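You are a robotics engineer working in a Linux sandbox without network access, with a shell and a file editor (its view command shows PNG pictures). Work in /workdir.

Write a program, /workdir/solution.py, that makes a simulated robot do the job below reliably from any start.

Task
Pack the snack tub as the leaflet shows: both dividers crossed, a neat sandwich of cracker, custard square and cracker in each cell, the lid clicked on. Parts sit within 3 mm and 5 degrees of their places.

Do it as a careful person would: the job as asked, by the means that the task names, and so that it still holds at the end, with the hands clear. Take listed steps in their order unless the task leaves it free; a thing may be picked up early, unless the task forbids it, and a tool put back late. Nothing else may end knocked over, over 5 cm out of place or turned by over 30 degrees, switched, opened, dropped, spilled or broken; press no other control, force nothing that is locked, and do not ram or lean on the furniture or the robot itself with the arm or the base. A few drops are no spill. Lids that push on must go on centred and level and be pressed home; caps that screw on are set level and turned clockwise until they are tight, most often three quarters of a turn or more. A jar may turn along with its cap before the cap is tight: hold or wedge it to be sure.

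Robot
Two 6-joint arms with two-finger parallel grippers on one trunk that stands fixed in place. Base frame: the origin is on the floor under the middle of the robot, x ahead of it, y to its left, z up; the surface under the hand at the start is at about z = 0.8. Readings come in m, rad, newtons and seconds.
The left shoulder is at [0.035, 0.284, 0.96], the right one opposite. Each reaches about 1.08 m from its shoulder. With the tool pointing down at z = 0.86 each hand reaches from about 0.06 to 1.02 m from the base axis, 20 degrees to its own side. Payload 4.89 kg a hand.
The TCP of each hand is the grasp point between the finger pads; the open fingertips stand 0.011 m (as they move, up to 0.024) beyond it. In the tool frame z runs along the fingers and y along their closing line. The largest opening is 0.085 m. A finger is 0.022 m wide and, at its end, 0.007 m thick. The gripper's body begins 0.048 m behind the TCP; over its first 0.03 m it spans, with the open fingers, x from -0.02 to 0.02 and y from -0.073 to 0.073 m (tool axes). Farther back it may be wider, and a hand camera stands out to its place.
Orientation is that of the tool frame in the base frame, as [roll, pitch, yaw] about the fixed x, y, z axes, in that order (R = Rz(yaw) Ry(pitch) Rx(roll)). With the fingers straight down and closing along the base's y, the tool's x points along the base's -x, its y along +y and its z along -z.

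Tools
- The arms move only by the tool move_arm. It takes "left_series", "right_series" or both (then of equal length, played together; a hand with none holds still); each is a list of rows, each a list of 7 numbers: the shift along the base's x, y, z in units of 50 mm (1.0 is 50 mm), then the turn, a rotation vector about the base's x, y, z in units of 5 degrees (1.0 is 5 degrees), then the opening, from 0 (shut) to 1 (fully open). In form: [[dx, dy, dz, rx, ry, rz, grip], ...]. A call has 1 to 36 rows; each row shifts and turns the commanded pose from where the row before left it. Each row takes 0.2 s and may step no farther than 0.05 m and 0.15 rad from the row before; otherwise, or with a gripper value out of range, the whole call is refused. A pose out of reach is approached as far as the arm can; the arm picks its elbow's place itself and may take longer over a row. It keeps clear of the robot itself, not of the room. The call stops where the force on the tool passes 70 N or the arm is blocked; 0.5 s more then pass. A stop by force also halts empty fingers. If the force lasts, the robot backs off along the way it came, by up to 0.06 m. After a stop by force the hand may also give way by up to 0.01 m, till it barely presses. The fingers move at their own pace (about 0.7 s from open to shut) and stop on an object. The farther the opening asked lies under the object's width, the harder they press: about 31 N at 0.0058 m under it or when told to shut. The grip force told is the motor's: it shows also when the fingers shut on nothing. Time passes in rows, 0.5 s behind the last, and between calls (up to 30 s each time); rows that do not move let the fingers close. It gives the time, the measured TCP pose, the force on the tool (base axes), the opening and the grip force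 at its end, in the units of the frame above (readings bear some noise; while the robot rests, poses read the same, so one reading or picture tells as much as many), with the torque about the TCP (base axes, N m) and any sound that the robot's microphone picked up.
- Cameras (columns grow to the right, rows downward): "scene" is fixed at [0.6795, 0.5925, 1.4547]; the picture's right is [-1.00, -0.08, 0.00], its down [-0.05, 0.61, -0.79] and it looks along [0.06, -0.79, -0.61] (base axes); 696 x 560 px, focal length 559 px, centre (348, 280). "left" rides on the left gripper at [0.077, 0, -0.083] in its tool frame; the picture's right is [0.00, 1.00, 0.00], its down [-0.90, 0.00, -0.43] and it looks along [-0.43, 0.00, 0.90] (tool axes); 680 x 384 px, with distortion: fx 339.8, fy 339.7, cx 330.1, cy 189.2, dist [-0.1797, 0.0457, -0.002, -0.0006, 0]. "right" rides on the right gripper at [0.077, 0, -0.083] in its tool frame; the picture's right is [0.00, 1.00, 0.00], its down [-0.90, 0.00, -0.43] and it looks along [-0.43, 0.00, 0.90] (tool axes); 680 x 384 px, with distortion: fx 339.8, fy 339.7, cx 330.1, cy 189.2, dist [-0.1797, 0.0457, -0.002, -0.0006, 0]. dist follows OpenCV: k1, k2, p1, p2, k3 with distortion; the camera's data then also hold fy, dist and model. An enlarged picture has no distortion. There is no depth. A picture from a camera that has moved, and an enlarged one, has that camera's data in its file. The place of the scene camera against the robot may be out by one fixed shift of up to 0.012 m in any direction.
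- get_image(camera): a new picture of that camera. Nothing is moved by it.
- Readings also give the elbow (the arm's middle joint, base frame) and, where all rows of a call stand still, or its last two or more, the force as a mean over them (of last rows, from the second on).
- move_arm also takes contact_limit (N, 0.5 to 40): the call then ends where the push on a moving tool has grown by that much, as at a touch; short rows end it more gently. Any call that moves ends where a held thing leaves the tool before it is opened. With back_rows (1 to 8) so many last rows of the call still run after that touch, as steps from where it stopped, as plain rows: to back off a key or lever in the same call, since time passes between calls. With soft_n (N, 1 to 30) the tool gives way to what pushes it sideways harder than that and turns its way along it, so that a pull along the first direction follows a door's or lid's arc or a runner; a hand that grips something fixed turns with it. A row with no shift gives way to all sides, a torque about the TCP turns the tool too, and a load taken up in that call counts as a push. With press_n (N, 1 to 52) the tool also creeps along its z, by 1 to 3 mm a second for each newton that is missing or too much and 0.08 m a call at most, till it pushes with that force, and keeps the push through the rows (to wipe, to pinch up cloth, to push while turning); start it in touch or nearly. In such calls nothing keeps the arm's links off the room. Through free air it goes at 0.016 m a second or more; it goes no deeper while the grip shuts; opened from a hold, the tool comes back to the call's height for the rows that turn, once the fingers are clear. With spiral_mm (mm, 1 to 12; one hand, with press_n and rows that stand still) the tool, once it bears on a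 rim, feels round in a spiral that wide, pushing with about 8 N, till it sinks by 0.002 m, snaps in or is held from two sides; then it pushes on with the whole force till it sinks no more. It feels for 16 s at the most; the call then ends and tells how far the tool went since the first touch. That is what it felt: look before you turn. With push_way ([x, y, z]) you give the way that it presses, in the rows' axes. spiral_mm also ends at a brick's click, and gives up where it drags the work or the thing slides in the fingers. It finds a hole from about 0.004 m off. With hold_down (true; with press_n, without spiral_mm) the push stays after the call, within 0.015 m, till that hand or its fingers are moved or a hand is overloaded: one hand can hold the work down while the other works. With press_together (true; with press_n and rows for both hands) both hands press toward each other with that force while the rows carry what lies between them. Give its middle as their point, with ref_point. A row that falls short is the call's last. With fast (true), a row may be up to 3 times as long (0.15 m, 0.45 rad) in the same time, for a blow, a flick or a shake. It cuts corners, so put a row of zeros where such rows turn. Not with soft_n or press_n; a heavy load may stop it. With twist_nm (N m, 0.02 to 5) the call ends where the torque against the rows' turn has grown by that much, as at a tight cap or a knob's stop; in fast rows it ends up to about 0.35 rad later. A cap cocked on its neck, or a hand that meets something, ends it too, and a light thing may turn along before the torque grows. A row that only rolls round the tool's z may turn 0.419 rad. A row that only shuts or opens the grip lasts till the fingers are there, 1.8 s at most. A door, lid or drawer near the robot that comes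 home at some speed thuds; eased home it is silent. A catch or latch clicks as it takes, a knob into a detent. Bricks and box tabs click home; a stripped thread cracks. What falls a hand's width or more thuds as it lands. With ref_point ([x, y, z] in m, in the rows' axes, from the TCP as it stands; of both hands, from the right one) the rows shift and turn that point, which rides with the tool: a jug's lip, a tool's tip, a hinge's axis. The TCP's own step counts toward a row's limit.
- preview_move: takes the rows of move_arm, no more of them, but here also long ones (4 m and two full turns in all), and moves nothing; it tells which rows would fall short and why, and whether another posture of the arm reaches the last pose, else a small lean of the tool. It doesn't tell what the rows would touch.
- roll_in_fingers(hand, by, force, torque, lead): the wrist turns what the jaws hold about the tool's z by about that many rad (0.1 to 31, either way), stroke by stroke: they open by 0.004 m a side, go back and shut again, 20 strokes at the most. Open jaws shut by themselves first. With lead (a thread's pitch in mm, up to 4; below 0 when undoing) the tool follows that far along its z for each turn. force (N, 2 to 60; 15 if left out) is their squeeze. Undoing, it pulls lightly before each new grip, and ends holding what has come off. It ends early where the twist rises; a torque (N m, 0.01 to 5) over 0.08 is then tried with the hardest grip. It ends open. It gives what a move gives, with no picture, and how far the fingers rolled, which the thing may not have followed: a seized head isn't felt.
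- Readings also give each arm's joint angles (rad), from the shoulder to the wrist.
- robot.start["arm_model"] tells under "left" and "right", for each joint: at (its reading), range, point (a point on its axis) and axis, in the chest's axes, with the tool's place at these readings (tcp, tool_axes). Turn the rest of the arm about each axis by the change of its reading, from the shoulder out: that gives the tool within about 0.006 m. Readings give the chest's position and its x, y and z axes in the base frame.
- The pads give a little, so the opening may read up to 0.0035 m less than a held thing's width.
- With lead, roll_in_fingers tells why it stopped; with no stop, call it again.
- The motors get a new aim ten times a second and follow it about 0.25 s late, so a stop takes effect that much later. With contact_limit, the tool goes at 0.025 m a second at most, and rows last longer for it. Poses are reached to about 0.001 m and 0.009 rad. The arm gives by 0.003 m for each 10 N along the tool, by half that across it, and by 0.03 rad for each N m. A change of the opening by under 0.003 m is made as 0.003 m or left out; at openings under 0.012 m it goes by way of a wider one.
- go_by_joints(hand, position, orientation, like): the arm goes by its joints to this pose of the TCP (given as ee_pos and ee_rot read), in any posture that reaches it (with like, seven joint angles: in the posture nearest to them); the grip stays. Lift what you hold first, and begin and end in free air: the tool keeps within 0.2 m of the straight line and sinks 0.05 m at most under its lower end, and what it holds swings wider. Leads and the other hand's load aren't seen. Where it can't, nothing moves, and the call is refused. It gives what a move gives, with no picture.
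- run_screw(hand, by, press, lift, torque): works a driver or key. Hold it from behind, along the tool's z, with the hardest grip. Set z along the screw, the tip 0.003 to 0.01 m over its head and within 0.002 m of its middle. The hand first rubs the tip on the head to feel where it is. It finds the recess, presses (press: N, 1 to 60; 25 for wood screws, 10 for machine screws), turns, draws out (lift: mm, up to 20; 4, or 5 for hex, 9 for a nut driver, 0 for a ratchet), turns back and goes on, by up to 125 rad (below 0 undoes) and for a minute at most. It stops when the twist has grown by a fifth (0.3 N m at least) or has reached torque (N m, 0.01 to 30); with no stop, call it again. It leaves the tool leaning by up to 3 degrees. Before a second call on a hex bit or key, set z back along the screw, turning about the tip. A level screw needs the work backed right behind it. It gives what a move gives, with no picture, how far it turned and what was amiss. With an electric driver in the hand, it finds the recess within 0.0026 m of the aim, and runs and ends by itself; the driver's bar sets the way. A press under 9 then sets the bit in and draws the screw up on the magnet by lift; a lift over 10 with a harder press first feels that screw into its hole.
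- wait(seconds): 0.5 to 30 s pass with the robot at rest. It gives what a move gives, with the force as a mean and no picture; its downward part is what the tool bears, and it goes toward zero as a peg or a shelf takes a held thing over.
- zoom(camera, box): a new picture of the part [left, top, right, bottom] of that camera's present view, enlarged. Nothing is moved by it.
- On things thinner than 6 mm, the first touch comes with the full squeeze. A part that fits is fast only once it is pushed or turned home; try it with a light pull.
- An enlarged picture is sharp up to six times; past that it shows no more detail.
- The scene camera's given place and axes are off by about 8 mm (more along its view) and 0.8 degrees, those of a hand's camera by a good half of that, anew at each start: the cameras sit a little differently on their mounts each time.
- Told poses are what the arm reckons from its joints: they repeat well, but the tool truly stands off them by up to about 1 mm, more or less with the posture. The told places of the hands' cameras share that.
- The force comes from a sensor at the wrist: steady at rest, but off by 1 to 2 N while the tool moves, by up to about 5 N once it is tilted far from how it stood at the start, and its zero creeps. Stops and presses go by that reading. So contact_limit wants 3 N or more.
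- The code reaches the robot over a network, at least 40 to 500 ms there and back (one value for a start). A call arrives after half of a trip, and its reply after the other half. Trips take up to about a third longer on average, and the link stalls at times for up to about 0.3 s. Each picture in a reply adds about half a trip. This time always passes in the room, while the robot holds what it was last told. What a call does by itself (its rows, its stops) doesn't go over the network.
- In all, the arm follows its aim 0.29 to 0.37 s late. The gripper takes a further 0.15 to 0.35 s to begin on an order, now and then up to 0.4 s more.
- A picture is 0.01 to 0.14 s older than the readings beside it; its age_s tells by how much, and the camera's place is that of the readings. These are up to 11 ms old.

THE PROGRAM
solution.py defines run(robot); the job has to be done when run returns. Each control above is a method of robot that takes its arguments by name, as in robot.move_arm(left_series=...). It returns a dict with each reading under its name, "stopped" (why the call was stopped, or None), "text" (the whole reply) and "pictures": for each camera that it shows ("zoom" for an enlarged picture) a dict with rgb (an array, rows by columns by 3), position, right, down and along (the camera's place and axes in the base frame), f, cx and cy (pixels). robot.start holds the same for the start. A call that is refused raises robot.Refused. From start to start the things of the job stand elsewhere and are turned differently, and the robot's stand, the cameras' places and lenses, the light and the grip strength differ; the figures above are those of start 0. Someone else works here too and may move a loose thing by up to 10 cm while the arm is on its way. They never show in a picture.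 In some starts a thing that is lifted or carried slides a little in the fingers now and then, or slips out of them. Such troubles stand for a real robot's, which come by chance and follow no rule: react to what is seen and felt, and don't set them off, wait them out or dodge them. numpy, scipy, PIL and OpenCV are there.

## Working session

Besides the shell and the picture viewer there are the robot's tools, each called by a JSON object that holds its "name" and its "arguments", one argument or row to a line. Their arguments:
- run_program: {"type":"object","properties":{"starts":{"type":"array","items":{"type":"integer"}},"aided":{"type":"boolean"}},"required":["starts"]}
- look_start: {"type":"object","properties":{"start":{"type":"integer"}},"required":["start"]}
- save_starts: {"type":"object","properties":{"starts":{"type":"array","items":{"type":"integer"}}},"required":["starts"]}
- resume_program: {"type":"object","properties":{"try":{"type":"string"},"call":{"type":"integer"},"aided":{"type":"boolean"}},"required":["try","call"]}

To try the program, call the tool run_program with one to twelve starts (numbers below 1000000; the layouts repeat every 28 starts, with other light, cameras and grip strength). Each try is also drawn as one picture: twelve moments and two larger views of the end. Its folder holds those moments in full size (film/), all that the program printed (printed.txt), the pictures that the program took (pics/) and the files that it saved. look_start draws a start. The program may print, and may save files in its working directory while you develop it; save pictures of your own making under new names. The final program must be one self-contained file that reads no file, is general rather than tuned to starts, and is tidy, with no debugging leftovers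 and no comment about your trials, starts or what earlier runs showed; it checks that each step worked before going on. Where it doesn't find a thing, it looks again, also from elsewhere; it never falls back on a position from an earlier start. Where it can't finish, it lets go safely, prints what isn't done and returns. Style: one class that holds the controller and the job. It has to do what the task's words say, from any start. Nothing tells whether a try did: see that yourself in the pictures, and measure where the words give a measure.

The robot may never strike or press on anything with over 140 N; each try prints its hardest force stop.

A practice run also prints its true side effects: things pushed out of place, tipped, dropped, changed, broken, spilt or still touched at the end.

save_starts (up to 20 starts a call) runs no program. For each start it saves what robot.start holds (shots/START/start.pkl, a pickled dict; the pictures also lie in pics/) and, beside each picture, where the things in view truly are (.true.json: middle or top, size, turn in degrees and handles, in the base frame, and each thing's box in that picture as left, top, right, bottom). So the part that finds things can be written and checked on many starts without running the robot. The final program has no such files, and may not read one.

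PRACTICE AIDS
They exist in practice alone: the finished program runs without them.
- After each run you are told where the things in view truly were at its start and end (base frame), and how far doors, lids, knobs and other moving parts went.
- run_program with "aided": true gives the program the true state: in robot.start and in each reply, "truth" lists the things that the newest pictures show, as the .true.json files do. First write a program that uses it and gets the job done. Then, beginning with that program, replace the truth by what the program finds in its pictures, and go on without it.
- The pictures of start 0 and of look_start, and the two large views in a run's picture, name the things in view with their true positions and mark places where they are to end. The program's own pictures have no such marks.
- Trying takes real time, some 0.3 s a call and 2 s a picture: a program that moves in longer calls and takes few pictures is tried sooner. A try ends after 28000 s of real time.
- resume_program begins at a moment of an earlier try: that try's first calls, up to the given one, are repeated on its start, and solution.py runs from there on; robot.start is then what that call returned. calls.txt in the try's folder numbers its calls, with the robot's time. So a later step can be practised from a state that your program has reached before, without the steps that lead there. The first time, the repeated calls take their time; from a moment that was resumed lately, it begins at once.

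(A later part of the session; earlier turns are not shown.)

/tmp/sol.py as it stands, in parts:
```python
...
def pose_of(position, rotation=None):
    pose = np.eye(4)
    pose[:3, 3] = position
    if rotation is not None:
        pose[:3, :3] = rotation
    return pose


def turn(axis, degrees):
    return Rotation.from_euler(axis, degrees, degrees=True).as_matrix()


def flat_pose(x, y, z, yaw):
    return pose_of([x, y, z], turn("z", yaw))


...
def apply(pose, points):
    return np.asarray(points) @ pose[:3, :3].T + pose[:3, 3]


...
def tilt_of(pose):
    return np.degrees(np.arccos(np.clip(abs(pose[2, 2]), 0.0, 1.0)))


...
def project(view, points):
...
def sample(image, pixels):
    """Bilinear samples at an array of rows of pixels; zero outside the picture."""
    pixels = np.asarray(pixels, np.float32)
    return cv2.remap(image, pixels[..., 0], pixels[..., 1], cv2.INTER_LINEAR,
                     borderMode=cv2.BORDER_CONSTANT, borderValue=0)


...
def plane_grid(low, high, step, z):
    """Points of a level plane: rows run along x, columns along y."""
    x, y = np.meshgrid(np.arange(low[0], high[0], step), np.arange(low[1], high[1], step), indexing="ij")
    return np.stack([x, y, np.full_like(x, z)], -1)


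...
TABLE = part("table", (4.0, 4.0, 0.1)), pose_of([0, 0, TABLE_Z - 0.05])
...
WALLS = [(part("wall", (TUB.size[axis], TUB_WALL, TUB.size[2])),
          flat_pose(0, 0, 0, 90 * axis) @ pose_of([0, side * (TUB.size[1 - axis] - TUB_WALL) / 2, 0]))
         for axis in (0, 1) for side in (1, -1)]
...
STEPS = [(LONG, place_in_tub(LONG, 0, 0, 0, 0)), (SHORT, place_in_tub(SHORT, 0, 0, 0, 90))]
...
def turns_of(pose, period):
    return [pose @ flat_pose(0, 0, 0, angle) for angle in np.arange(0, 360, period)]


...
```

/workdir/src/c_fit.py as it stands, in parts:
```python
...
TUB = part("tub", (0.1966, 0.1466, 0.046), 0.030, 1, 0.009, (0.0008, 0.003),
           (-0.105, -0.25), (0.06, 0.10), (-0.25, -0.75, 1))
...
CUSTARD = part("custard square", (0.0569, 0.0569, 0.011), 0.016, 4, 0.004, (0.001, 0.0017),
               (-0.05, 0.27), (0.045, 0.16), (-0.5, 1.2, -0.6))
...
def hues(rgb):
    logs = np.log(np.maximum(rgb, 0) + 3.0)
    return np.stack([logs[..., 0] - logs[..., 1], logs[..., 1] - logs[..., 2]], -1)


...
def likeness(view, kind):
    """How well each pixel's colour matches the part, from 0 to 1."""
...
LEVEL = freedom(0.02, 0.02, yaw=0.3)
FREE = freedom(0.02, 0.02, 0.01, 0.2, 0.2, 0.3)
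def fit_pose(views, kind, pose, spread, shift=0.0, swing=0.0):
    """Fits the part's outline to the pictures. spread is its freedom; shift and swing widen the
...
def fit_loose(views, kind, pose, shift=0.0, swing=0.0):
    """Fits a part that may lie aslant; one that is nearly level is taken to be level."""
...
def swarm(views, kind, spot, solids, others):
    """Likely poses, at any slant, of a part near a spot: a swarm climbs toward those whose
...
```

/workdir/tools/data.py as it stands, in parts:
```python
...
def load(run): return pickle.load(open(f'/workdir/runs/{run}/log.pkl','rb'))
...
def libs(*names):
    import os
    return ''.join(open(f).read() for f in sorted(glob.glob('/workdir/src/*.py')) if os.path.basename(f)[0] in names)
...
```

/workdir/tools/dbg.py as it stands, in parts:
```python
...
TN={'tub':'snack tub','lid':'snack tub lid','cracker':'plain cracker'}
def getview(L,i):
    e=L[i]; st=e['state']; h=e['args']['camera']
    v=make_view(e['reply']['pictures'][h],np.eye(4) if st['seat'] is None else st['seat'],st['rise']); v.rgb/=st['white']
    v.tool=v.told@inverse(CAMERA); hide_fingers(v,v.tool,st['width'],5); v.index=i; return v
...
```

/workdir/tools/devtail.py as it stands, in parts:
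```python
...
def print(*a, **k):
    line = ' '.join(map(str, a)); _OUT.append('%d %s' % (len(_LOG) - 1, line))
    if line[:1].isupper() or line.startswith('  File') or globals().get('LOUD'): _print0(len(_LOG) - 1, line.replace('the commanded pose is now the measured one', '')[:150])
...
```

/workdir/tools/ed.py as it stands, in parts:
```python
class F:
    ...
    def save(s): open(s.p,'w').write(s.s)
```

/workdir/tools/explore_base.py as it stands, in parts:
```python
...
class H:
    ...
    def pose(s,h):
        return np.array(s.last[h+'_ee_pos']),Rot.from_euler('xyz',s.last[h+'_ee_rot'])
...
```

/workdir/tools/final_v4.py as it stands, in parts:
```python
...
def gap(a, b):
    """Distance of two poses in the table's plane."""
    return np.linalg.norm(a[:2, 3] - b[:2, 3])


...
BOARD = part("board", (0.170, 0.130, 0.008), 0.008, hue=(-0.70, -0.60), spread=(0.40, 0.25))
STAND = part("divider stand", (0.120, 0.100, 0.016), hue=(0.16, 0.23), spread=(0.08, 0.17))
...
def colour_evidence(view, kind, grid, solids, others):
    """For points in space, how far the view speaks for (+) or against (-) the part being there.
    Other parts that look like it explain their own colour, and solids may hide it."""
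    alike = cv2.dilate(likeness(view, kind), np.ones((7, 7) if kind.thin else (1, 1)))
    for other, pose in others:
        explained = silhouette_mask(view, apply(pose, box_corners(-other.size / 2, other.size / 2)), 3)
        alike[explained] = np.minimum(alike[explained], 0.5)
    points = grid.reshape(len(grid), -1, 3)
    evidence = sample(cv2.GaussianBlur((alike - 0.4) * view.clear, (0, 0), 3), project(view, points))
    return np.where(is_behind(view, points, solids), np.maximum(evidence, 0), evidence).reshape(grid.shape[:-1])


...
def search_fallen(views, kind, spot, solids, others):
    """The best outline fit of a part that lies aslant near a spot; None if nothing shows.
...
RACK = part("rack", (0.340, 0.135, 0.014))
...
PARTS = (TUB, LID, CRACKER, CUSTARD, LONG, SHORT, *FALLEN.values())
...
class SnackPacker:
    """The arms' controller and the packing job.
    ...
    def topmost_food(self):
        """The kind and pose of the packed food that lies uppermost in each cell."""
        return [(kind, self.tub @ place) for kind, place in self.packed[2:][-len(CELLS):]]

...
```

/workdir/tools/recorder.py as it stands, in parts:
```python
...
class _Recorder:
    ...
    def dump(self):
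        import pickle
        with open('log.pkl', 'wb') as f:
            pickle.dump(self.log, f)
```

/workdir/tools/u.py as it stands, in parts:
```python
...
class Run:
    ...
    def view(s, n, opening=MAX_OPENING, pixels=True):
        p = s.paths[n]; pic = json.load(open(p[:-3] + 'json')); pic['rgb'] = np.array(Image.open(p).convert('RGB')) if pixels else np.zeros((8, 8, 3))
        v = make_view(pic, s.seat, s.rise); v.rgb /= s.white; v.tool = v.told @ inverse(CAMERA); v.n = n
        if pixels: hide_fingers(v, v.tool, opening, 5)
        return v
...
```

View /workdir/view/a.png

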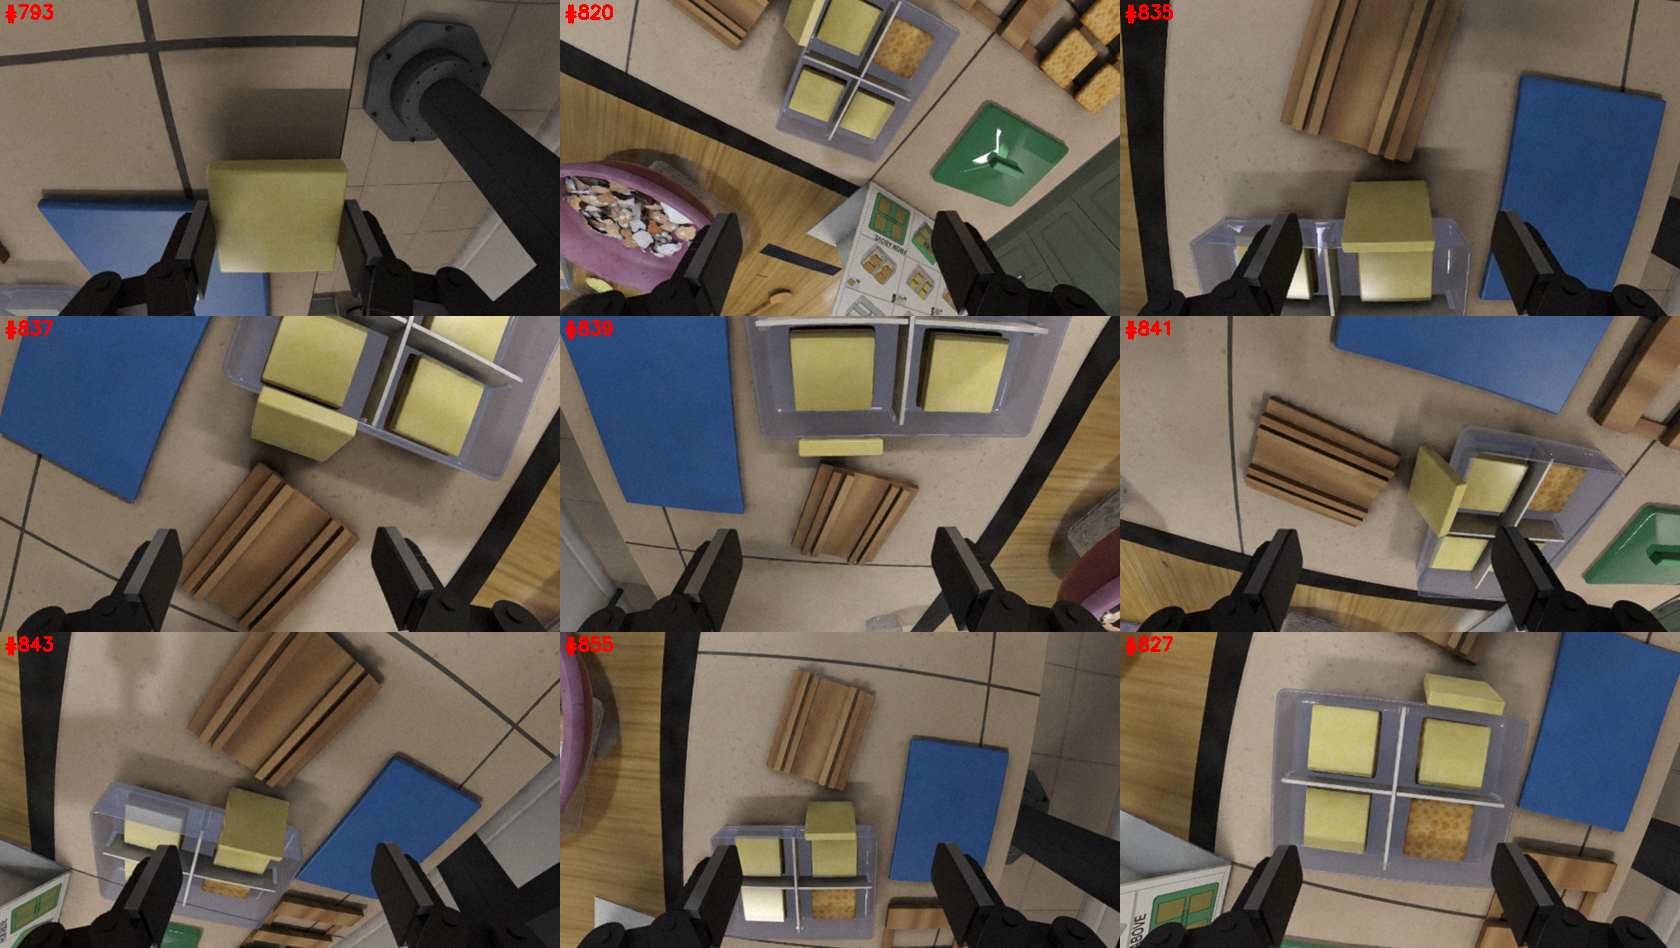

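```bash
cd /workdir/tools; cat > /tmp/t248.py <<'EOF'
exec(open('u.py').read())
np.set_printoptions(suppress=True, precision=4)
r = Run('067_start248'); V = [r.view(n) for n in (835, 837, 839, 841, 843)]
tub = fit_pose([r.view(n) for n in (827, 829)], TUB, flat_pose(.827, -.078, .823, 7), LEVEL, .004, 2).pose
tub = max(turns_of(tub, 180), key=lambda p: p[0, 1])
packed = STEPS[:9]
for v in V: v.screens = [(k, tub @ p) for k, p in STEPS[:2]]
solids = [TABLE] + [(k, tub @ p) for k, p in WALLS] + [(k, tub @ p) for k, p in packed]
alike = [(k, tub @ p) for k, p in packed[2:][-4:] if k is CUSTARD]
print([p[:2, 3] for _, p in alike])
spot = np.array([0.796, -0.207, 0.82])
poses = swarm(V, CUSTARD, spot, solids, alike)
def show(f): return f.pose[:3, 3], round(tilt_of(f.pose)), 'sup %.2f str %.2f seen %.2f' % (f.support, f.strength, f.seen)
for p in poses:
    print(p[:3, 3], round(tilt_of(p)), p[:3, 2], '->', *show(fit_loose(V, CUSTARD, fit_pose(V, CUSTARD, p, FREE).pose)))
true = pose_of([.794, -.170, .828], turn('ZX', [7, -80]))
for a in (-70, -80, -90):
    f = fit_loose(V, CUSTARD, fit_pose(V, CUSTARD, pose_of([.794, -.170, .828], turn('ZX', [7, a])), FREE).pose); print('true', a, *show(f), f.pose[:3, 2])
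    f = fit_loose(V, CUSTARD, fit_pose(V, CUSTARD, pose_of([.794, -.170, .828], turn('ZX', [7, -a])), FREE).pose); print('true', -a, *show(f), f.pose[:3, 2])
ims = []
for v in V: ims.append(cv2.resize((likeness(v, CUSTARD) * 255).astype(np.uint8), (476, 269)))
Image.fromarray(np.vstack([np.hstack(ims[:3]), np.hstack(ims[3:] + [0 * ims[0]])])).save('/workdir/view/a.png')
EOF
python3 /tmp/t248.py
```

```text
[array([ 0.8809, -0.1079]), array([ 0.7845, -0.1188]), array([ 0.8727, -0.0363])]
[ 0.7832 -0.0962  0.8031] 6 [ 0.0085 -0.1022  0.9947] -> [ 0.7838 -0.1102  0.8145] 0 sup 0.62 str 0.52 seen 0.72
[ 0.7829 -0.1001  0.8037] 4 [ 0.0048 -0.0769  0.997 ] -> [ 0.7838 -0.1102  0.8145] 0 sup 0.62 str 0.52 seen 0.72
[ 0.783  -0.1011  0.8043] 3 [-0.0071 -0.0508  0.9987] -> [ 0.7838 -0.1102  0.8145] 0 sup 0.62 str 0.52 seen 0.72
[ 0.7823 -0.0984  0.8051] 1 [ 0.0078 -0.0203  0.9998] -> [ 0.7838 -0.1102  0.8145] 0 sup 0.62 str 0.52 seen 0.72
[ 0.7818 -0.101   0.8041] 2 [-0.0124 -0.041   0.9991] -> [ 0.7838 -0.1102  0.8145] 0 sup 0.62 str 0.52 seen 0.72
[ 0.7833 -0.1     0.805 ] 1 [ 0.0048 -0.0206  0.9998] -> [ 0.7838 -0.1102  0.8145] 0 sup 0.62 str 0.52 seen 0.72
[ 0.7828 -0.1004  0.8036] 3 [ 0.0033 -0.0554  0.9985] -> [ 0.7838 -0.1102  0.8145] 0 sup 0.62 str 0.52 seen 0.72
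[ 0.7853 -0.1023  0.8045] 2 [ 0.0163 -0.0349  0.9993] -> [ 0.7838 -0.1102  0.8145] 0 sup 0.62 str 0.52 seen 0.72
true -70 [ 0.7973 -0.1719  0.8575] 83 sup 0.24 str 0.19 seen 1.00 [-0.0459  0.992   0.1178]
true 70 [ 0.7949 -0.1697  0.8285] 65 sup 0.87 str 0.67 seen 1.00 [ 0.1061 -0.9027  0.4169]
true -80 [ 0.7972 -0.1716  0.8584] 83 sup 0.24 str 0.19 seen 1.00 [-0.0456  0.9908  0.1271]
true 80 [ 0.7949 -0.1697  0.8285] 65 sup 0.87 str 0.67 seen 1.00 [ 0.1061 -0.9027  0.4169]
true -90 [ 0.7949 -0.1697  0.8285] 65 sup 0.87 str 0.67 seen 1.00 [-0.1061  0.9027 -0.4169]
true 90 [ 0.7949 -0.1697  0.8285] 65 sup 0.87 str 0.67 seen 1.00 [ 0.1061 -0.9027  0.4169]
```

View /workdir/view/a.png

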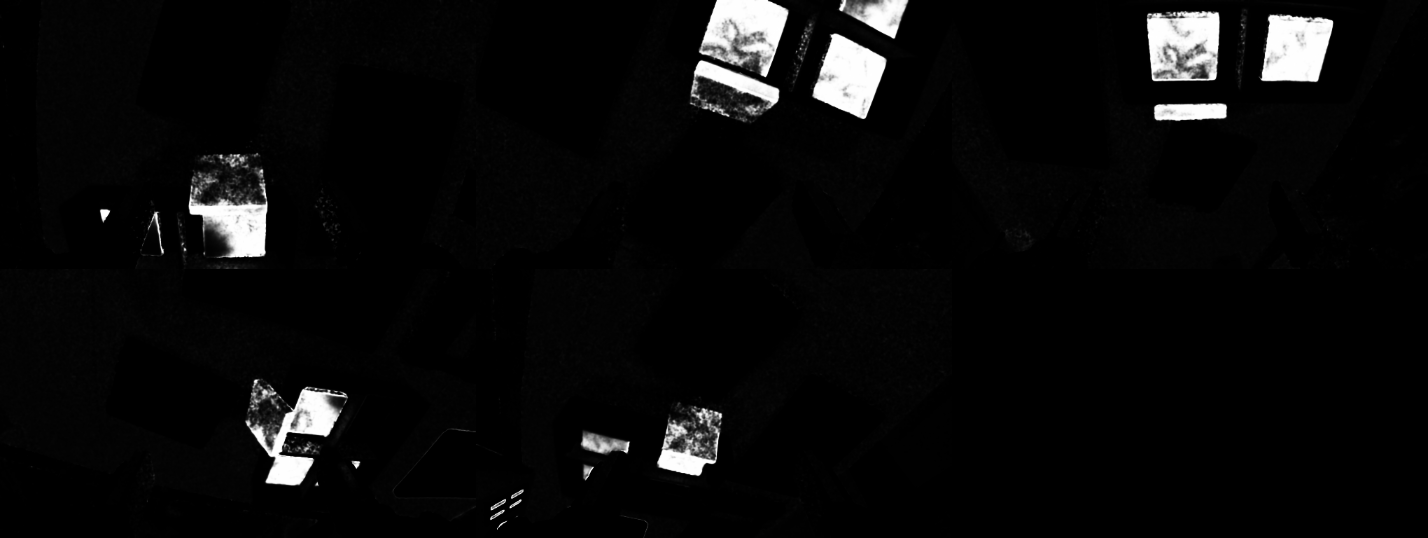

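```bash
cd /workdir/tools; cat >> /tmp/t248.py <<'EOF'
P = fit_loose(V, CUSTARD, fit_pose(V, CUSTARD, pose_of([.794, -.170, .828], turn('ZX', [7, 70])), FREE).pose).pose
for v in V:
    px = project(v, apply(P, plane_grid((-.022, -.022), (.022, .022), .002, .0055)))
    c = sample(cv2.GaussianBlur(v.rgb, (0, 0), 1), px).reshape(-1, 3); print(v.n, np.median(c, 0).round(), round(v.light), np.percentile(hues(c), [10, 50, 90], axis=0).T.round(2).tolist())
EOF
python3 /tmp/t248.py | tail -5; grep -l "search_fallen\|swarm" *.py; cat t_x.py | head -40; cat dbg.py | head -40; grep -l "fallen? [cl]" ../runs/*/out.txt | tr '\n' ' '
```

```text
835 [92. 91. 59.] 111 [[-0.01, 0.0, 0.02], [0.36, 0.4, 0.44]]
837 [102. 101.  68.] 124 [[-0.01, 0.0, 0.02], [0.32, 0.37, 0.41]]
839 [163. 169. 123.] 123 [[-0.04, -0.04, -0.03], [0.26, 0.31, 0.35]]
841 [105. 105.  70.] 131 [[-0.02, -0.0, 0.01], [0.33, 0.38, 0.42]]
843 [98. 98. 67.] 123 [[-0.02, -0.0, 0.01], [0.32, 0.37, 0.4]]
final_v1.py
final_v2.py
final_v3.py
final_v4.py
from dbg import *
exec(libs('e'))
L=load('047_start14')
i=max(j for j,e in enumerate(L) if 'state' in e)
st=L[i]['state']
P=SnackPacker(SimpleNamespace(start=L[i-1]['reply']))
P.known={k:list(v) for k,v in st['known'].items()}
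K={k.name:k for k in (RACK,BOARD,STAND)}
P.fixtures={k:(K[k],p) for k,p in st['fixtures']}; P.packed=list(STEPS[:11])
print([(k,p[:3,3].round(3),round(yaw_of(p))) for k,p in st['fixtures']])
pose=[n for n in L[i]['notes'] if n['by']=='locate'][-1]['pose']; kind=CRACKER
print(pose[:3,3],[p[:3,3].round(3) for p in P.known['cracker']])
others=[(o,a) for o,a in P.obstacles(kind,pose) if o is not RACK]
height=(RACK.size[2]+kind.size[2])/2
spots=[flat_pose(x,y,height,90) for x in SLAT_PLACES[:3] for y in (0.035,-0.035)]
goals=[max(turns_of(r,180),key=lambda at:at[1,0])@s for r in P.fixture(RACK) for s in spots]
for g in goals:
    print(g[:3,3].round(3),round(min(flat_gap(kind,g,o,a) for o,a in others),4),P.choose_grasp('right',kind,pose,g,rough=True) is not None)
sol=P.solids(kind,pose)
for hold in list(grasps(kind))[::2]:
    for s in turns_of(pose,90):
        t=s@hold.tool
        print(round(hold.cost,2),round(tool_yaw(t)),reaches('right',shifted(t,0.012*UP)),round(span('right',t[:3,3]+0.012*UP,t[:3,:3]),3),[(o.name,round(clearance(t,hold.ready,[(o,a)])*1e3,1)) for o,a in sol if clearance(t,hold.ready,[(o,a)])<0])
"""dbg.py run [list a b | show i j k ...]"""
import sys; sys.path.insert(0,'/workdir/tools')
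from data import *
exec(libs('a','b','c','d')); G=globals()
KINDS={k.name:k for k in (TUB,LID,CRACKER,CUSTARD,LONG,SHORT,*FALLEN.values())}
TN={'tub':'snack tub','lid':'snack tub lid','cracker':'plain cracker'}
def getview(L,i):
    e=L[i]; st=e['state']; h=e['args']['camera']
    v=make_view(e['reply']['pictures'][h],np.eye(4) if st['seat'] is None else st['seat'],st['rise']); v.rgb/=st['white']
    v.tool=v.told@inverse(CAMERA); hide_fingers(v,v.tool,st['width'],5); v.index=i; return v
def truth_err(L,i,kind,pose):
    T=[t for t in (L[i]['reply'].get('truth') or []) if t['name']==TN.get(kind,kind)]
    if not T: return ''
    t=min(T,key=lambda t:np.linalg.norm(np.array(t['centre'])-pose[:3,3])); c=np.array(t['centre'])
    if kind=='lid': c[2]-=0.008
    return 'err %s y%.0f t%.0f/%.0f'%(((pose[:3,3]-c)*1e3).round(1),wrap(yaw_of(pose)-t['yaw'],KINDS[kind].period),tilt_of(pose),t['tilt'])
def listing(L,a,b,moves=True):
    for i in range(a,min(b,len(L))):
        e=L[i]; r=e['reply']
        if e['call']=='move_arm':
            h='right' if 'right_series' in e['args'] else 'left'
            if moves or r['stopped']: print(i,'/'.join(e['stack'][-3:]),len(e['args'][h+'_series']),np.array(r[h+'_ee_pos']),'F',r[h+'_wrist_force'],'w %.1f %.1fN'%(r[h+'_gripper_width']*1e3,r[h+'_gripper_force']),(r['stopped'] or '')[:70])
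        elif e['call']=='get_image':
            print(i,'IMG','/'.join(e['stack'][-3:-1]))
            for n in e['notes']:
                if n['by']!='detect' or len(e['notes'])<5: print('     ',n['by'],n['kind'],'sup %.2f str %.2f seen %.2f g%.1f'%(n['support'],n.get('strength',0),n['seen'],n.get('growth',0)*1e3),n['pose'][:3,3],'%.2f'%yaw_of(n['pose']),truth_err(L,i,n['kind'],n['pose']))
def show(L,ids,out='a.png',cols=2,scale=1):
    ids=[next(j for j in range(i,len(L)) if 'state' in L[j]) for i in ids]
    ims=[]
    for i in ids:
        v=getview(L,i); fits=[(KINDS[n['kind']],n['pose']) for e in L[i:i+2] for n in e['notes'] if i in n['views']]
        ims.append(draw(G,v,fits))
    sheet(ims,out,cols,scale,ids)
def moved(L,thr=0.0025):
    last={}
    for i,e in enumerate(L):
        for t in (e['reply'].get('truth') or []):
            c=np.array(t['centre']); l=last.setdefault(t['name'],[])
            if l and min(np.linalg.norm(c-o) for o in l[-8:])>thr and not e.get('state',{}).get('load',None): print(i,'/'.join(e.get('stack',[])[-4:-2]),t['name'],c,t['yaw'],t['tilt'])
            if not l or min(np.linalg.norm(c-o) for o in l)>thr: l.append(c)
../runs/028_start1/out.txt ../runs/029_start1/out.txt ../runs/030_start1/out.txt ../runs/032_start1/out.txt ../runs/034_start4/out.txt ../runs/036_start4/out.txt ../runs/037_start1/out.txt ../runs/037_start12/out.txt ../runs/037_start6/out.txt ../runs/038_start43/out.txt ../runs/038_start44/out.txt ../runs/038_start45/out.txt ../runs/038_start49/out.txt ../runs/046_start4/out.txt ../runs/046_start6/out.txt ../runs/046_start7/out.txt ../runs/047_start13/out.txt ../runs/047_start14/out.txt ../runs/047_start15/out.txt ../runs/047_start16/out.txt ../runs/047_start17/out.txt ../runs/048_start14/out.txt ../runs/050_start14/out.txt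 ../runs/051_start27/out.txt ../runs/061_start62/out.txt 
```

```bash
cd /workdir/tools; cat data.py | head -30; grep -H "fallen? [cl]" ../runs/*/out.txt | sed 's#../runs/##; s#/out.txt##; s/array//; s/np.float64//' | cut -c1-110 | awk '{k=$1; sub(/:.*/,"",k); c[k]++; if (c[k]<=4) print}' | head -80; ls ../runs/*/log.pkl | wc -l
```

```text
import pickle,numpy as np,glob
from PIL import Image,ImageDraw
np.set_printoptions(precision=4,suppress=True,linewidth=200)
STARTS=[0,2,10,11,13,15,17,19,22,25]
def load(run): return pickle.load(open(f'/workdir/runs/{run}/log.pkl','rb'))
def shots(log,tag=None,hand=None):
    out=[]
    for i,e in enumerate(log):
        if e['call']=='get_image' and (tag is None or e['tag']==tag) and (hand is None or e['args']['camera']==hand):
            out.append(dict(pic=e['reply']['pictures'][e['args']['camera']],hand=e['args']['camera'],truth=e['reply'].get('truth'),prev=log[i-1]['reply'],tag=e['tag'],i=i))
    return out
def sheet(ims,out,cols=3,scale=1.0,labels=None):
    ims=[Image.fromarray(np.clip(i,0,255).astype(np.uint8)).convert('RGB') for i in ims]
    ims=[i.resize((int(i.width*scale),int(i.height*scale)),Image.LANCZOS) for i in ims]
    w=max(i.width for i in ims);h=max(i.height for i in ims)
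    W=Image.new('RGB',(w*cols,h*((len(ims)+cols-1)//cols)))
    for k,i in enumerate(ims):
        if labels is not None: ImageDraw.Draw(i).text((3,3),str(labels[k]),fill=(255,255,0))
        W.paste(i,((k%cols)*w,(k//cols)*h))
    W.save('/workdir/view/'+out)
def libs(*names):
    import os
    return ''.join(open(f).read() for f in sorted(glob.glob('/workdir/src/*.py')) if os.path.basename(f)[0] in names)
def prep(G,L,seats,s,tag=None,hand=None):
    a=np.arctan2(0.4303,0.9027)
    MOUNT=G['pose_of']([0.077,0,-0.083],np.array([[0,1,0],[-np.cos(a),0,-np.sin(a)],[-np.sin(a),0,np.cos(a)]]).T)
    out=[]
    for h in ('right','left'):
        S=shots(L,None,h); V=[]
        for x in S:
028_start1:457   fallen? cracker (([0.8286, 0.0399, 0.8216]), 30, (0.88))
028_start1:562   fallen? cracker (([0.8292, 0.04  , 0.8219]), 30, (0.89))
028_start1:601   fallen? cracker (([0.8295, 0.0402, 0.8221]), 30, (0.92))
029_start1:296   fallen? cracker (([0.5972, 0.0958, 0.8173]), 0, (0.98))
029_start1:774   fallen? cracker (([0.6046, 0.1052, 0.8085]), 13, (0.51))
030_start1:50   fallen? cracker (([0.8278, 0.0393, 0.8222]), 30, (0.88))
032_start1:448   fallen? cracker (([0.8281, 0.0392, 0.822 ]), 31, (0.98))
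034_start4:244   fallen? cracker (([ 0.8915, -0.0772,  0.823 ]), 0, (0.86))
036_start4:609   fallen? cracker (([ 0.8918, -0.0899,  0.8228]), 0, (0.85))
036_start4:648   fallen? cracker (([ 0.892 , -0.09  ,  0.8229]), 0, (0.87))
036_start4:690   fallen? cracker (([ 0.8918, -0.0901,  0.823 ]), 0, (0.88))
036_start4:999   fallen? cracker (([ 0.8921, -0.1792,  0.8227]), 0, (0.85))
037_start1:944   fallen? custard square (([ 0.7137, -0.0809,  0.8845]), 87, (0.29))
037_start1:954   fallen? custard square (([ 0.711 , -0.075 ,  0.8286]), 90, (0.92))
037_start1:1391   fallen? cracker (([0.6708, 0.2715, 0.8157]), 0, (0.85))
037_start1:1440   fallen? cracker (([ 0.9563, -0.3227,  0.9381]), 63, (0.49))
037_start12:377   fallen? cracker (([ 0.8594, -0.1623,  0.8236]), 34, (0.98))
037_start12:1027   fallen? custard square (([ 0.8164, -0.2667,  0.8294]), 90, (0.94))
037_start12:1133   fallen? cracker (([ 0.8921, -0.1553,  0.8334]), 21, (0.85))
037_start12:1283   fallen? cracker (([ 0.8296, -0.1638,  0.8381]), 31, (0.83))
037_start6:1062   fallen? cracker (([0.7189, 0.2681, 0.8166]), 0, (0.84))
038_start43:700   fallen? custard square None
038_start43:710   fallen? custard square None
038_start43:720   fallen? custard square (([ 0.8436, -0.0671,  0.815 ]), 0, (0.31))
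038_start43:730   fallen? custard square None
038_start44:558   fallen? custard square (([ 0.8967, -0.2547,  0.8141]), 0, (0.78))
038_start44:631   fallen? custard square (([ 0.897 , -0.2538,  0.8145]), 0, (0.78))
038_start45:775   fallen? cracker (([0.7881, 0.2244, 0.8167]), 0, (0.85))
038_start45:886   fallen? lid (([0.9386, 0.0067, 0.8246]), 14, (0.26))
038_start49:851   fallen? cracker (([ 0.667 , -0.055 ,  0.8058]), 11, (0.29))
046_start4:588   fallen? custard square None
046_start6:748   fallen? cracker (([0.719 , 0.2682, 0.8165]), 0, (0.83))
046_start7:861   fallen? cracker (([0.7717, 0.1466, 0.8164]), 0, (0.87))
046_start7:924   fallen? cracker (([ 0.8716, -0.1343,  0.8307]), 16, (0.8))
046_start7:982   fallen? cracker (([ 0.8707, -0.1387,  0.8304]), 15, (0.8))
046_start7:1039   fallen? cracker (([ 0.7054, -0.0214,  0.8138]), 0, (0.44))
047_start13:1030   fallen? custard square (([ 0.8166, -0.3221,  0.8366]), 64, (1.0))
047_start13:1040   fallen? custard square (([ 0.8166, -0.3224,  0.8366]), 64, (0.98))
047_start14:1065   fallen? cracker (([ 0.9152, -0.2099,  0.8222]), 0, (0.77))
047_start15:465   fallen? cracker (([ 0.7775, -0.0932,  0.8098]), 8, (0.16))
047_start15:665   fallen? custard square (([ 0.8564, -0.1749,  0.8342]), 46, (0.97))
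047_start15:675   fallen? custard square (([ 0.8564, -0.1748,  0.834 ]), 46, (1.0))
047_start15:1078   fallen? cracker (([ 0.7005, -0.0123,  0.8329]), 45, (0.31))
047_start16:695   fallen? custard square (([ 0.8182, -0.148 ,  0.8322]), 40, (0.99))
047_start16:1162   fallen? custard square (([ 0.7896, -0.2516,  0.8514]), 0, (0.98))
047_start16:1298   fallen? cracker (([ 0.8708, -0.2517,  0.8339]), 22, (0.85))
047_start17:586   fallen? cracker None
047_start17:596   fallen? cracker None
047_start17:606   fallen? cracker None
047_start17:616   fallen? cracker None
048_start14:82   fallen? cracker (([ 0.9152, -0.2097,  0.8217]), 0, (0.77))
050_start14:82   fallen? cracker (([ 0.9153, -0.2098,  0.8224]), 0, (0.77))
051_start27:754   fallen? custard square None
061_start62:672   fallen? cracker (([ 0.8065, -0.0433,  0.802 ]), 13, (0.21))
061_start62:797   fallen? custard square None
061_start62:943   fallen? custard square None
132
```

```bash
cd /workdir/tools; cat > t_fallen_set.py <<'EOF'
"""collect the inputs of past searches for fallen parts"""
import re, os
from dbg import *
exec(libs('e'))
K = {k.name: k for k in (RACK, BOARD, STAND)}; CASES = []
for path in sorted(glob.glob('/workdir/runs/*/out.txt')):
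    run = path.split('/')[-2]; lines = open(path).read().splitlines()
    if run[:3] in ('030', '048', '050') or not any(re.search('fallen\? (cr|cu|lid)', l) for l in lines): continue
    L = load(run); packed = 0; last = None
    for l in lines:
        m = re.search(r'off \[([^\]]*)\] (\S+) (\S+)$', l)
        if m and 'Lid' not in l:
            o = np.array(m[1].split(), float); packed += bool(np.hypot(*o[:2]) < 2.5 and -4.5 < o[2] < (4.5 if 'divider' in l else 2.5) and abs(float(m[2])) < 4 and float(m[3]) < 8)
        m = re.match(r'(\d+) +fallen\? (cracker|custard square|lid)', l)
        if not m: continue
        i = int(m[1]); ids = [j for j in range(i + 1) if 'state' in L[j]][-5:]; st = L[ids[-1]]['state']
        V = [getview(L, j) for j in ids]; spot = apply(V[-1].pose, [0, 0, 0.24 if m[2] != 'lid' else 0.29])
        if last and last[0] == packed and np.linalg.norm(last[1] - spot) < 0.01: continue
        last = packed, spot
        T = [t for t in L[i]['reply'].get('truth') or [] if t['name'] == TN.get(m[2], m[2])]
        CASES.append(dict(name=f'{run}:{i}', kind=m[2], views=V, spot=spot, known=st['known'], fixtures=st['fixtures'], packed=packed, truth=[(t['centre'], t['tilt']) for t in T]))
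exec(open('u.py').read())
r = Run('067_start248'); tub = max(turns_of(fit_pose([r.view(n) for n in (827, 829)], TUB, flat_pose(.827, -.078, .823, 7), LEVEL, .004, 2).pose, 180), key=lambda p: p[0, 1])
for ids in ((835, 837, 839, 841, 843), (845, 847, 849, 851, 853), (855, 857, 859, 862, 864)):
    CASES.append(dict(name=f'248:{ids[0]}', kind='custard square', views=[r.view(n) for n in ids], spot=np.array([.796, -.207, .82]), known={**{k.name: [] for k in PARTS}, 'tub': [tub]}, fixtures=[], packed=9, truth=[([.794, -.17, .828], 65)]))
for c in CASES:
    for v in c['views']: v.rgb = v.rgb.astype(np.float16); v.cues = {}
pickle.dump(CASES, open('/tmp/fallen.pkl', 'wb')); print(len(CASES))
EOF
python3 t_fallen_set.py 2>&1 | tail -3
cat > t_fallen.py <<'EOF'
"""t_fallen.py SOLUTION: the searches for fallen parts on the collected cases"""
import sys, pickle
from multiprocessing import Pool
exec(open(sys.argv[1]).read())
KINDS = {k.name: k for k in PARTS + (RACK, BOARD, STAND)}; CASES = pickle.load(open('/tmp/fallen.pkl', 'rb'))
def one(n):
    c = CASES[n]; job = SnackPacker.__new__(SnackPacker); kind = KINDS[c['kind']]
    job.known = {k.name: list(c['known'].get(k.name, [])) for k in PARTS}; job.fixtures = {k: (KINDS[k], p) for k, p in c['fixtures']}; job.packed = list(STEPS[:c['packed']])
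    guess = pose_of(c['spot']); job.known[kind.name] = others = [p for p in job.known[kind.name] if gap(p, guess) > 0.03]
    for v in c['views']: v.rgb = v.rgb.astype(np.float32); v.screens = [(k, job.tub @ p) for k, p in job.packed[:2]]
    alike = [(kind, p) for p in others] + [(o, at) for o, at in job.topmost_food() if o is kind]
    fit = search_fallen(c['views'], kind, c['spot'], job.solids(kind, guess), alike)
    if not fit: return c['name'], None
    t = min(c['truth'], key=lambda t: np.linalg.norm(t[0] - fit.pose[:3, 3]), default=None)
    return c['name'], (kind.name[:3], *fit.pose[:3, 3].round(3).tolist(), round(tilt_of(fit.pose)), round(float(fit.support), 2), t and (round(np.linalg.norm(t[0] - fit.pose[:3, 3]) * 1e3), t[1]))
with Pool(2) as p: R = p.map(one, range(len(CASES)), 1)
if len(sys.argv) > 2:
    B = dict(pickle.load(open('/tmp/fallen_base.pkl', 'rb')))
    for name, r in R:
        b = B[name]; good = lambda q: q and q[5] >= 0.6
        if good(r) != good(b) and (good(r) or good(b)) or good(r) and np.linalg.norm(np.subtract(r[1:4], b[1:4])) > 0.002: print(name, b, '->', r)
else:
    pickle.dump(R, open('/tmp/fallen_base.pkl', 'wb'))
    for name, r in R: print(name, r)
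EOF
time python3 t_fallen.py final_v4.py
```

```text
/workdir/tools/t_fallen_set.py:8: SyntaxWarning: invalid escape sequence '\?'
  if run[:3] in ('030', '048', '050') or not any(re.search('fallen\? (cr|cu|lid)', l) for l in lines): continue
51
028_start1:457 ('cra', 0.829, 0.04, 0.822, 30, 0.88, (2, 30))
029_start1:296 ('cra', 0.599, 0.114, 0.809, 18, 0.4, (20, 0))
029_start1:774 ('cra', 0.672, 0.003, 0.837, 58, 0.36, (71, 0))
032_start1:448 ('cra', 0.828, 0.039, 0.822, 31, 0.98, (1, 30))
034_start4:244 ('cra', 0.892, -0.077, 0.823, 0, 0.78, (1, 0))
036_start4:609 ('cra', 0.892, -0.09, 0.823, 0, 0.72, (1, 0))
036_start4:999 ('cra', 0.892, -0.081, 0.823, 0, 0.75, (1, 0))
037_start1:944 ('cus', 0.841, 0.026, 0.815, 0, 0.71, (1, 0))
037_start1:1391 ('cra', 0.671, 0.272, 0.816, 0, 0.85, (2, 0))
037_start1:1440 ('cra', 1.04, -0.34, 0.832, 70, 0.19, (336, 0))
037_start1:1506 ('cra', 0.756, 0.032, 0.837, 29, 0.93, (1, 28))
037_start1:1544 ('cra', 0.756, 0.032, 0.837, 29, 0.93, (1, 28))
037_start1:1696 ('cra', 0.756, 0.032, 0.837, 29, 0.91, (2, 28))
037_start1:1734 ('cra', 0.757, 0.032, 0.837, 29, 0.92, (1, 28))
037_start1:1749 ('cra', 0.758, 0.032, 0.838, 30, 0.89, (1, 28))
037_start12:377 ('cra', 0.859, -0.162, 0.824, 34, 0.97, (1, 33))
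037_start12:1027 ('cus', 0.845, -0.162, 0.816, 0, 0.79, (1, 0))
037_start12:1133 ('cra', 0.892, -0.155, 0.833, 21, 0.85, (1, 19))
037_start12:1283 ('cra', 0.83, -0.164, 0.838, 31, 0.83, (1, 30))
037_start12:1426 ('lid', 0.717, -0.002, 0.817, 2, 0.98, (7, 2))
037_start6:1062 ('cra', 0.719, 0.268, 0.817, 0, 0.84, (0, 0))
038_start43:700 ('cus', 0.846, -0.091, 0.815, 0, 0.82, (1, 0))
038_start43:825 ('cus', 0.846, -0.091, 0.815, 0, 0.79, (2, 0))
038_start44:558 ('cus', 0.897, -0.255, 0.814, 0, 0.74, (1, 0))
038_start44:631 ('cus', 0.897, -0.254, 0.814, 0, 0.74, (1, 0))
038_start45:775 ('cra', 0.788, 0.224, 0.817, 0, 0.85, (1, 0))
038_start45:886 ('lid', 0.938, 0.007, 0.825, 14, 0.26, (35, 0))
038_start49:851 ('cra', 0.82, -0.11, 0.827, 8, 0.56, (8, 0))
046_start4:588 None
046_start6:748 ('cra', 0.719, 0.268, 0.816, 0, 0.83, (1, 0))
046_start7:861 ('cra', 0.772, 0.147, 0.816, 0, 0.87, (1, 0))
046_start7:924 ('cra', 0.872, -0.134, 0.831, 16, 0.8, (1, 14))
046_start7:1039 ('cra', 0.785, -0.135, 0.808, 18, 0.3, (23, 17))
047_start13:1030 ('cus', 0.864, -0.226, 0.816, 0, 0.77, (2, 0))
047_start13:1040 ('cus', 0.817, -0.322, 0.837, 64, 0.98, (2, 64))
047_start14:1065 ('cra', 0.82, -0.181, 0.823, 0, 0.77, (1, 0))
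047_start15:465 ('cra', 0.945, -0.081, 0.806, 0, 0.68, (1, 0))
047_start15:665 ('cus', 0.856, -0.175, 0.834, 46, 0.97, (2, 46))
047_start15:675 ('cus', 0.856, -0.175, 0.834, 46, 1.0, (2, 46))
047_start15:1078 ('cra', 0.708, 0.134, 0.82, 16, 0.47, (9, 15))
047_start16:695 ('cus', 0.818, -0.148, 0.832, 40, 0.99, (0, 40))
047_start16:1162 ('cus', 0.79, -0.252, 0.851, 0, 0.98, (1, 0))
047_start16:1298 ('cra', 0.871, -0.252, 0.834, 22, 0.85, (1, 21))
047_start17:586 ('cra', 0.835, -0.135, 0.807, 0, 0.88, (1, 0))
051_start27:754 None
061_start62:672 ('cra', 0.794, -0.025, 0.806, 0, 0.38, None)
061_start62:797 None
061_start62:943 None
248:835 None
248:845 None
248:855 ('cus', 0.781, -0.085, 0.815, 0, 0.44, (87, 65))
real	1m10.318s
user	2m15.146s
sys	0m1.885s
```

```bash
cd /workdir/tools; grep " off " ../runs/037_start12/out.txt | cut -c1-100 | head -14; python3 - <<'EOF'
import pickle
C = pickle.load(open('/tmp/fallen.pkl','rb'))
print([(c['name'][4:], c['packed']) for c in C])
EOF
```

```text
193 long divider [0. 0.] off [ 0.  -0.4  0.7] -0.1 0.4 tub moved [0. 0.]
323 short divider [0. 0.] off [ 0.   0.5 -0.1] 0.1 0.1 tub moved [-0.1 -0.1]
429 cracker [-0.0485  0.036 ] off [-0.6 -1.8  0.4] 0.6 0.0 tub moved [-1.   0.5]
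598 cracker [0.0485 0.036 ] off [ 1.8  0.2 -0.3] 0.6 0.0 tub moved [0.9 0. ]
641 cracker [-0.0485 -0.036 ] off [ 1.3 13.7 -0.1] 4.0 0.0 tub moved [0.1 0. ]
694 cracker [-0.0485 -0.036 ] off [-0.6 -0.4 -0.2] 0.2 0.0 tub moved [ 1.1 -0.3]
769 cracker [ 0.0485 -0.036 ] off [ 0.2 -0.   1.1] 0.6 0.0 tub moved [ 0.3 -0.1]
813 custard square [-0.0485  0.036 ] off [-4.2 -0.6  0.8] 0.1 0.0 tub moved [-0.  -0.1]
850 custard square [-0.0485  0.036 ] off [-0.1  0.9  0.1] -0.1 0.0 tub moved [ 0.  -0.1]
929 custard square [0.0485 0.036 ] off [0.6 0.2 0.3] -0.1 0.0 tub moved [ 0.2 -0.2]
973 custard square [-0.0485 -0.036 ] off [0.6 0.8 0.6] -1.0 0.0 tub moved [-0.  0.]
1079 custard square [ 0.0485 -0.036 ] off [ 1.  -0.7  0.6] -0.1 0.0 tub moved [-0.  0.]
1166 cracker [-0.0485  0.036 ] off [ 1.  -0.1 -0.9] -0.0 0.0 tub moved [ 0.1 -0.1]
1203 cracker [0.0485 0.036 ] off [ 0.  -0.9  0.4] 0.1 4.0 tub moved [-0.1  0. ]
[('start1:457', 0), ('start1:296', 0), ('start1:774', 0), ('start1:448', 0), ('start4:244', 0), ('start4:609', 0), ('start4:999', 0), ('start1:944', 0), ('start1:1391', 0), ('start1:1440', 0), ('start1:1506', 0), ('start1:1544', 0), ('start1:1696', 0), ('start1:1734', 0), ('start1:1749', 0), ('start12:377', 0), ('start12:1027', 0), ('start12:1133', 0), ('start12:1283', 0), ('start12:1426', 0), ('start6:1062', 0), ('start43:700', 0), ('start43:825', 0), ('start44:558', 0), ('start44:631', 0), ('start45:775', 0), ('start45:886', 0), ('start49:851', 0), ('start4:588', 0), ('start6:748', 0), ('start7:861', 0), ('start7:924', 0), ('start7:1039', 0), ('start13:1030', 0), ('start13:1040', 0), ('start14:1065', 0), ('start15:465', 0), ('start15:665', 0), ('start15:675', 0), ('start15:1078', 0), ('start16:695', 0), ('start16:1162', 0), ('start16:1298', 0), ('start17:586', 0), ('start27:754',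 8), ('start62:672', 5), ('start62:797', 7), ('start62:943', 9), ('835', 9), ('845', 9), ('855', 9)]
```

```bash
cd /workdir/tools; sed -i 's/ (\\S+) (\\S+)\$'"'"'/ (\\S+) (\\S+)'"'"'/; s/re.search(.fallen\\? (cr|cu|lid)., l)/re.search(r"fallen\\? (cr|cu|lid)", l)/' t_fallen_set.py; python3 t_fallen_set.py 2>&1 | tail -1; python3 t_fallen.py final_v4.py | awk '{printf "%s | ", $0; if (NR%2==0) print ""}' | sed "s/_start/s/g; s/'//g"
python3 - <<'EOF'
s = open('/workdir/tools/final_v4.py').read()
a = s.replace("np.minimum(alike[explained], 0.5)", "np.minimum(alike[explained], 0.4)"); open('/tmp/va.py', 'w').write(a)
shade = lambda s: s.replace('''    alike = cv2.dilate(likeness(view, kind), np.ones((7, 7) if kind.thin else (1, 1)))
''', '''    alike = cv2.dilate(likeness(view, kind), np.ones((7, 7) if kind.thin else (1, 1)))
    if kind.period == 90.0:
        alike = np.maximum(alike, likeness(view, SimpleNamespace(**{**vars(kind), "name": "shaded " + kind.name, "hue": kind.hue + (0.04, 0.12)})))
''')
open('/tmp/vb.py', 'w').write(shade(s)); open('/tmp/vc.py', 'w').write(shade(a))
EOF
for v in a b c; do echo; echo == $v; python3 t_fallen.py /tmp/v$v.py cmp; done
```

```text
51
028s1:457 (cra, 0.829, 0.04, 0.822, 30, 0.88, (2, 30)) | 029s1:296 (cra, 0.599, 0.114, 0.809, 18, 0.4, (20, 0)) | 
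029s1:774 (cra, 0.672, 0.003, 0.837, 58, 0.36, (71, 0)) | 032s1:448 (cra, 0.828, 0.039, 0.822, 31, 0.98, (1, 30)) | 
034s4:244 (cra, 0.819, -0.08, 0.807, 0, 0.98, (1, 0)) | 036s4:609 (cra, 0.892, -0.09, 0.823, 0, 0.85, (1, 0)) | 
036s4:999 (cra, 0.892, -0.179, 0.823, 0, 0.85, (1, 0)) | 037s1:944 (cus, 0.711, -0.075, 0.829, 90, 0.91, (1, 90)) | 
037s1:1391 (cra, 0.671, 0.272, 0.816, 0, 0.85, (2, 0)) | 037s1:1440 (cra, 1.04, -0.34, 0.832, 70, 0.19, (336, 0)) | 
037s1:1506 (cra, 0.756, 0.032, 0.837, 29, 0.93, (1, 28)) | 037s1:1544 (cra, 0.756, 0.032, 0.837, 29, 0.93, (1, 28)) | 
037s1:1696 (cra, 0.756, 0.032, 0.837, 29, 0.91, (2, 28)) | 037s1:1734 (cra, 0.757, 0.032, 0.837, 29, 0.92, (1, 28)) | 
037s1:1749 (cra, 0.758, 0.032, 0.838, 30, 0.89, (1, 28)) | 037s12:377 (cra, 0.859, -0.162, 0.824, 34, 0.98, (1, 33)) | 
037s12:1027 (cus, 0.816, -0.267, 0.829, 90, 0.94, (2, 90)) | 037s12:1133 (cra, 0.892, -0.155, 0.833, 21, 0.85, (1, 19)) | 
037s12:1283 (cra, 0.83, -0.164, 0.838, 31, 0.83, (1, 30)) | 037s12:1426 (lid, 0.717, -0.002, 0.817, 2, 0.98, (7, 2)) | 
037s6:1062 (cra, 0.719, 0.268, 0.817, 0, 0.84, (0, 0)) | 038s43:700 None | 
038s43:825 None | 038s44:558 None | 
038s44:631 (cus, 0.898, -0.157, 0.815, 0, 0.93, (1, 0)) | 038s45:775 (cra, 0.788, 0.224, 0.817, 0, 0.85, (1, 0)) | 
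038s45:886 (lid, 0.938, 0.007, 0.825, 14, 0.26, (35, 0)) | 038s49:851 (cra, 0.673, -0.055, 0.808, 11, 0.27, (26, 11)) | 
046s4:588 None | 046s6:748 (cra, 0.719, 0.268, 0.816, 0, 0.83, (1, 0)) | 
046s7:861 (cra, 0.772, 0.147, 0.816, 0, 0.87, (1, 0)) | 046s7:924 (cra, 0.872, -0.134, 0.831, 16, 0.8, (1, 14)) | 
046s7:1039 (cra, 0.785, -0.135, 0.808, 18, 0.3, (23, 17)) | 047s13:1030 (cus, 0.817, -0.322, 0.837, 64, 1.0, (2, 64)) | 
047s13:1040 (cus, 0.817, -0.322, 0.837, 64, 0.98, (2, 64)) | 047s14:1065 (cra, 0.915, -0.21, 0.822, 0, 0.77, (1, 0)) | 
047s15:465 (cra, 0.785, -0.094, 0.814, 6, 0.35, (25, 168)) | 047s15:665 (cus, 0.856, -0.175, 0.834, 46, 0.97, (2, 46)) | 
047s15:675 (cus, 0.856, -0.175, 0.834, 46, 1.0, (2, 46)) | 047s15:1078 None | 
047s16:695 (cus, 0.818, -0.148, 0.832, 40, 0.99, (0, 40)) | 047s16:1162 (cus, 0.79, -0.252, 0.851, 0, 0.98, (1, 0)) | 
047s16:1298 (cra, 0.871, -0.252, 0.834, 22, 0.85, (1, 21)) | 047s17:586 None | 
051s27:754 None | 061s62:672 (cra, 0.794, -0.025, 0.806, 0, 0.38, None) | 
061s62:797 None | 061s62:943 None | 
248:835 None | 248:845 None | 
248:855 (cus, 0.781, -0.085, 0.815, 0, 0.44, (87, 65)) | 
== a
037_start12:1283 ('cra', 0.83, -0.164, 0.838, 31, 0.83, (1, 30)) -> ('cra', 0.814, -0.167, 0.828, 75, 0.43, (19, 30))
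047_start17:586 None -> ('cra', 0.845, -0.225, 0.836, 90, 0.97, (2, 90))

== b
047_start17:586 None -> ('cra', 0.845, -0.225, 0.836, 90, 0.97, (2, 90))
248:835 None -> ('cus', 0.795, -0.17, 0.828, 65, 0.87, (1, 65))
248:845 None -> ('cus', 0.795, -0.17, 0.829, 65, 0.89, (1, 65))

== c
047_start17:586 None -> ('cra', 0.845, -0.225, 0.836, 90, 0.97, (2, 90))
248:835 None -> ('cus', 0.795, -0.17, 0.828, 65, 0.87, (1, 65))
248:845 None -> ('cus', 0.795, -0.17, 0.829, 65, 0.89, (1, 65))
```

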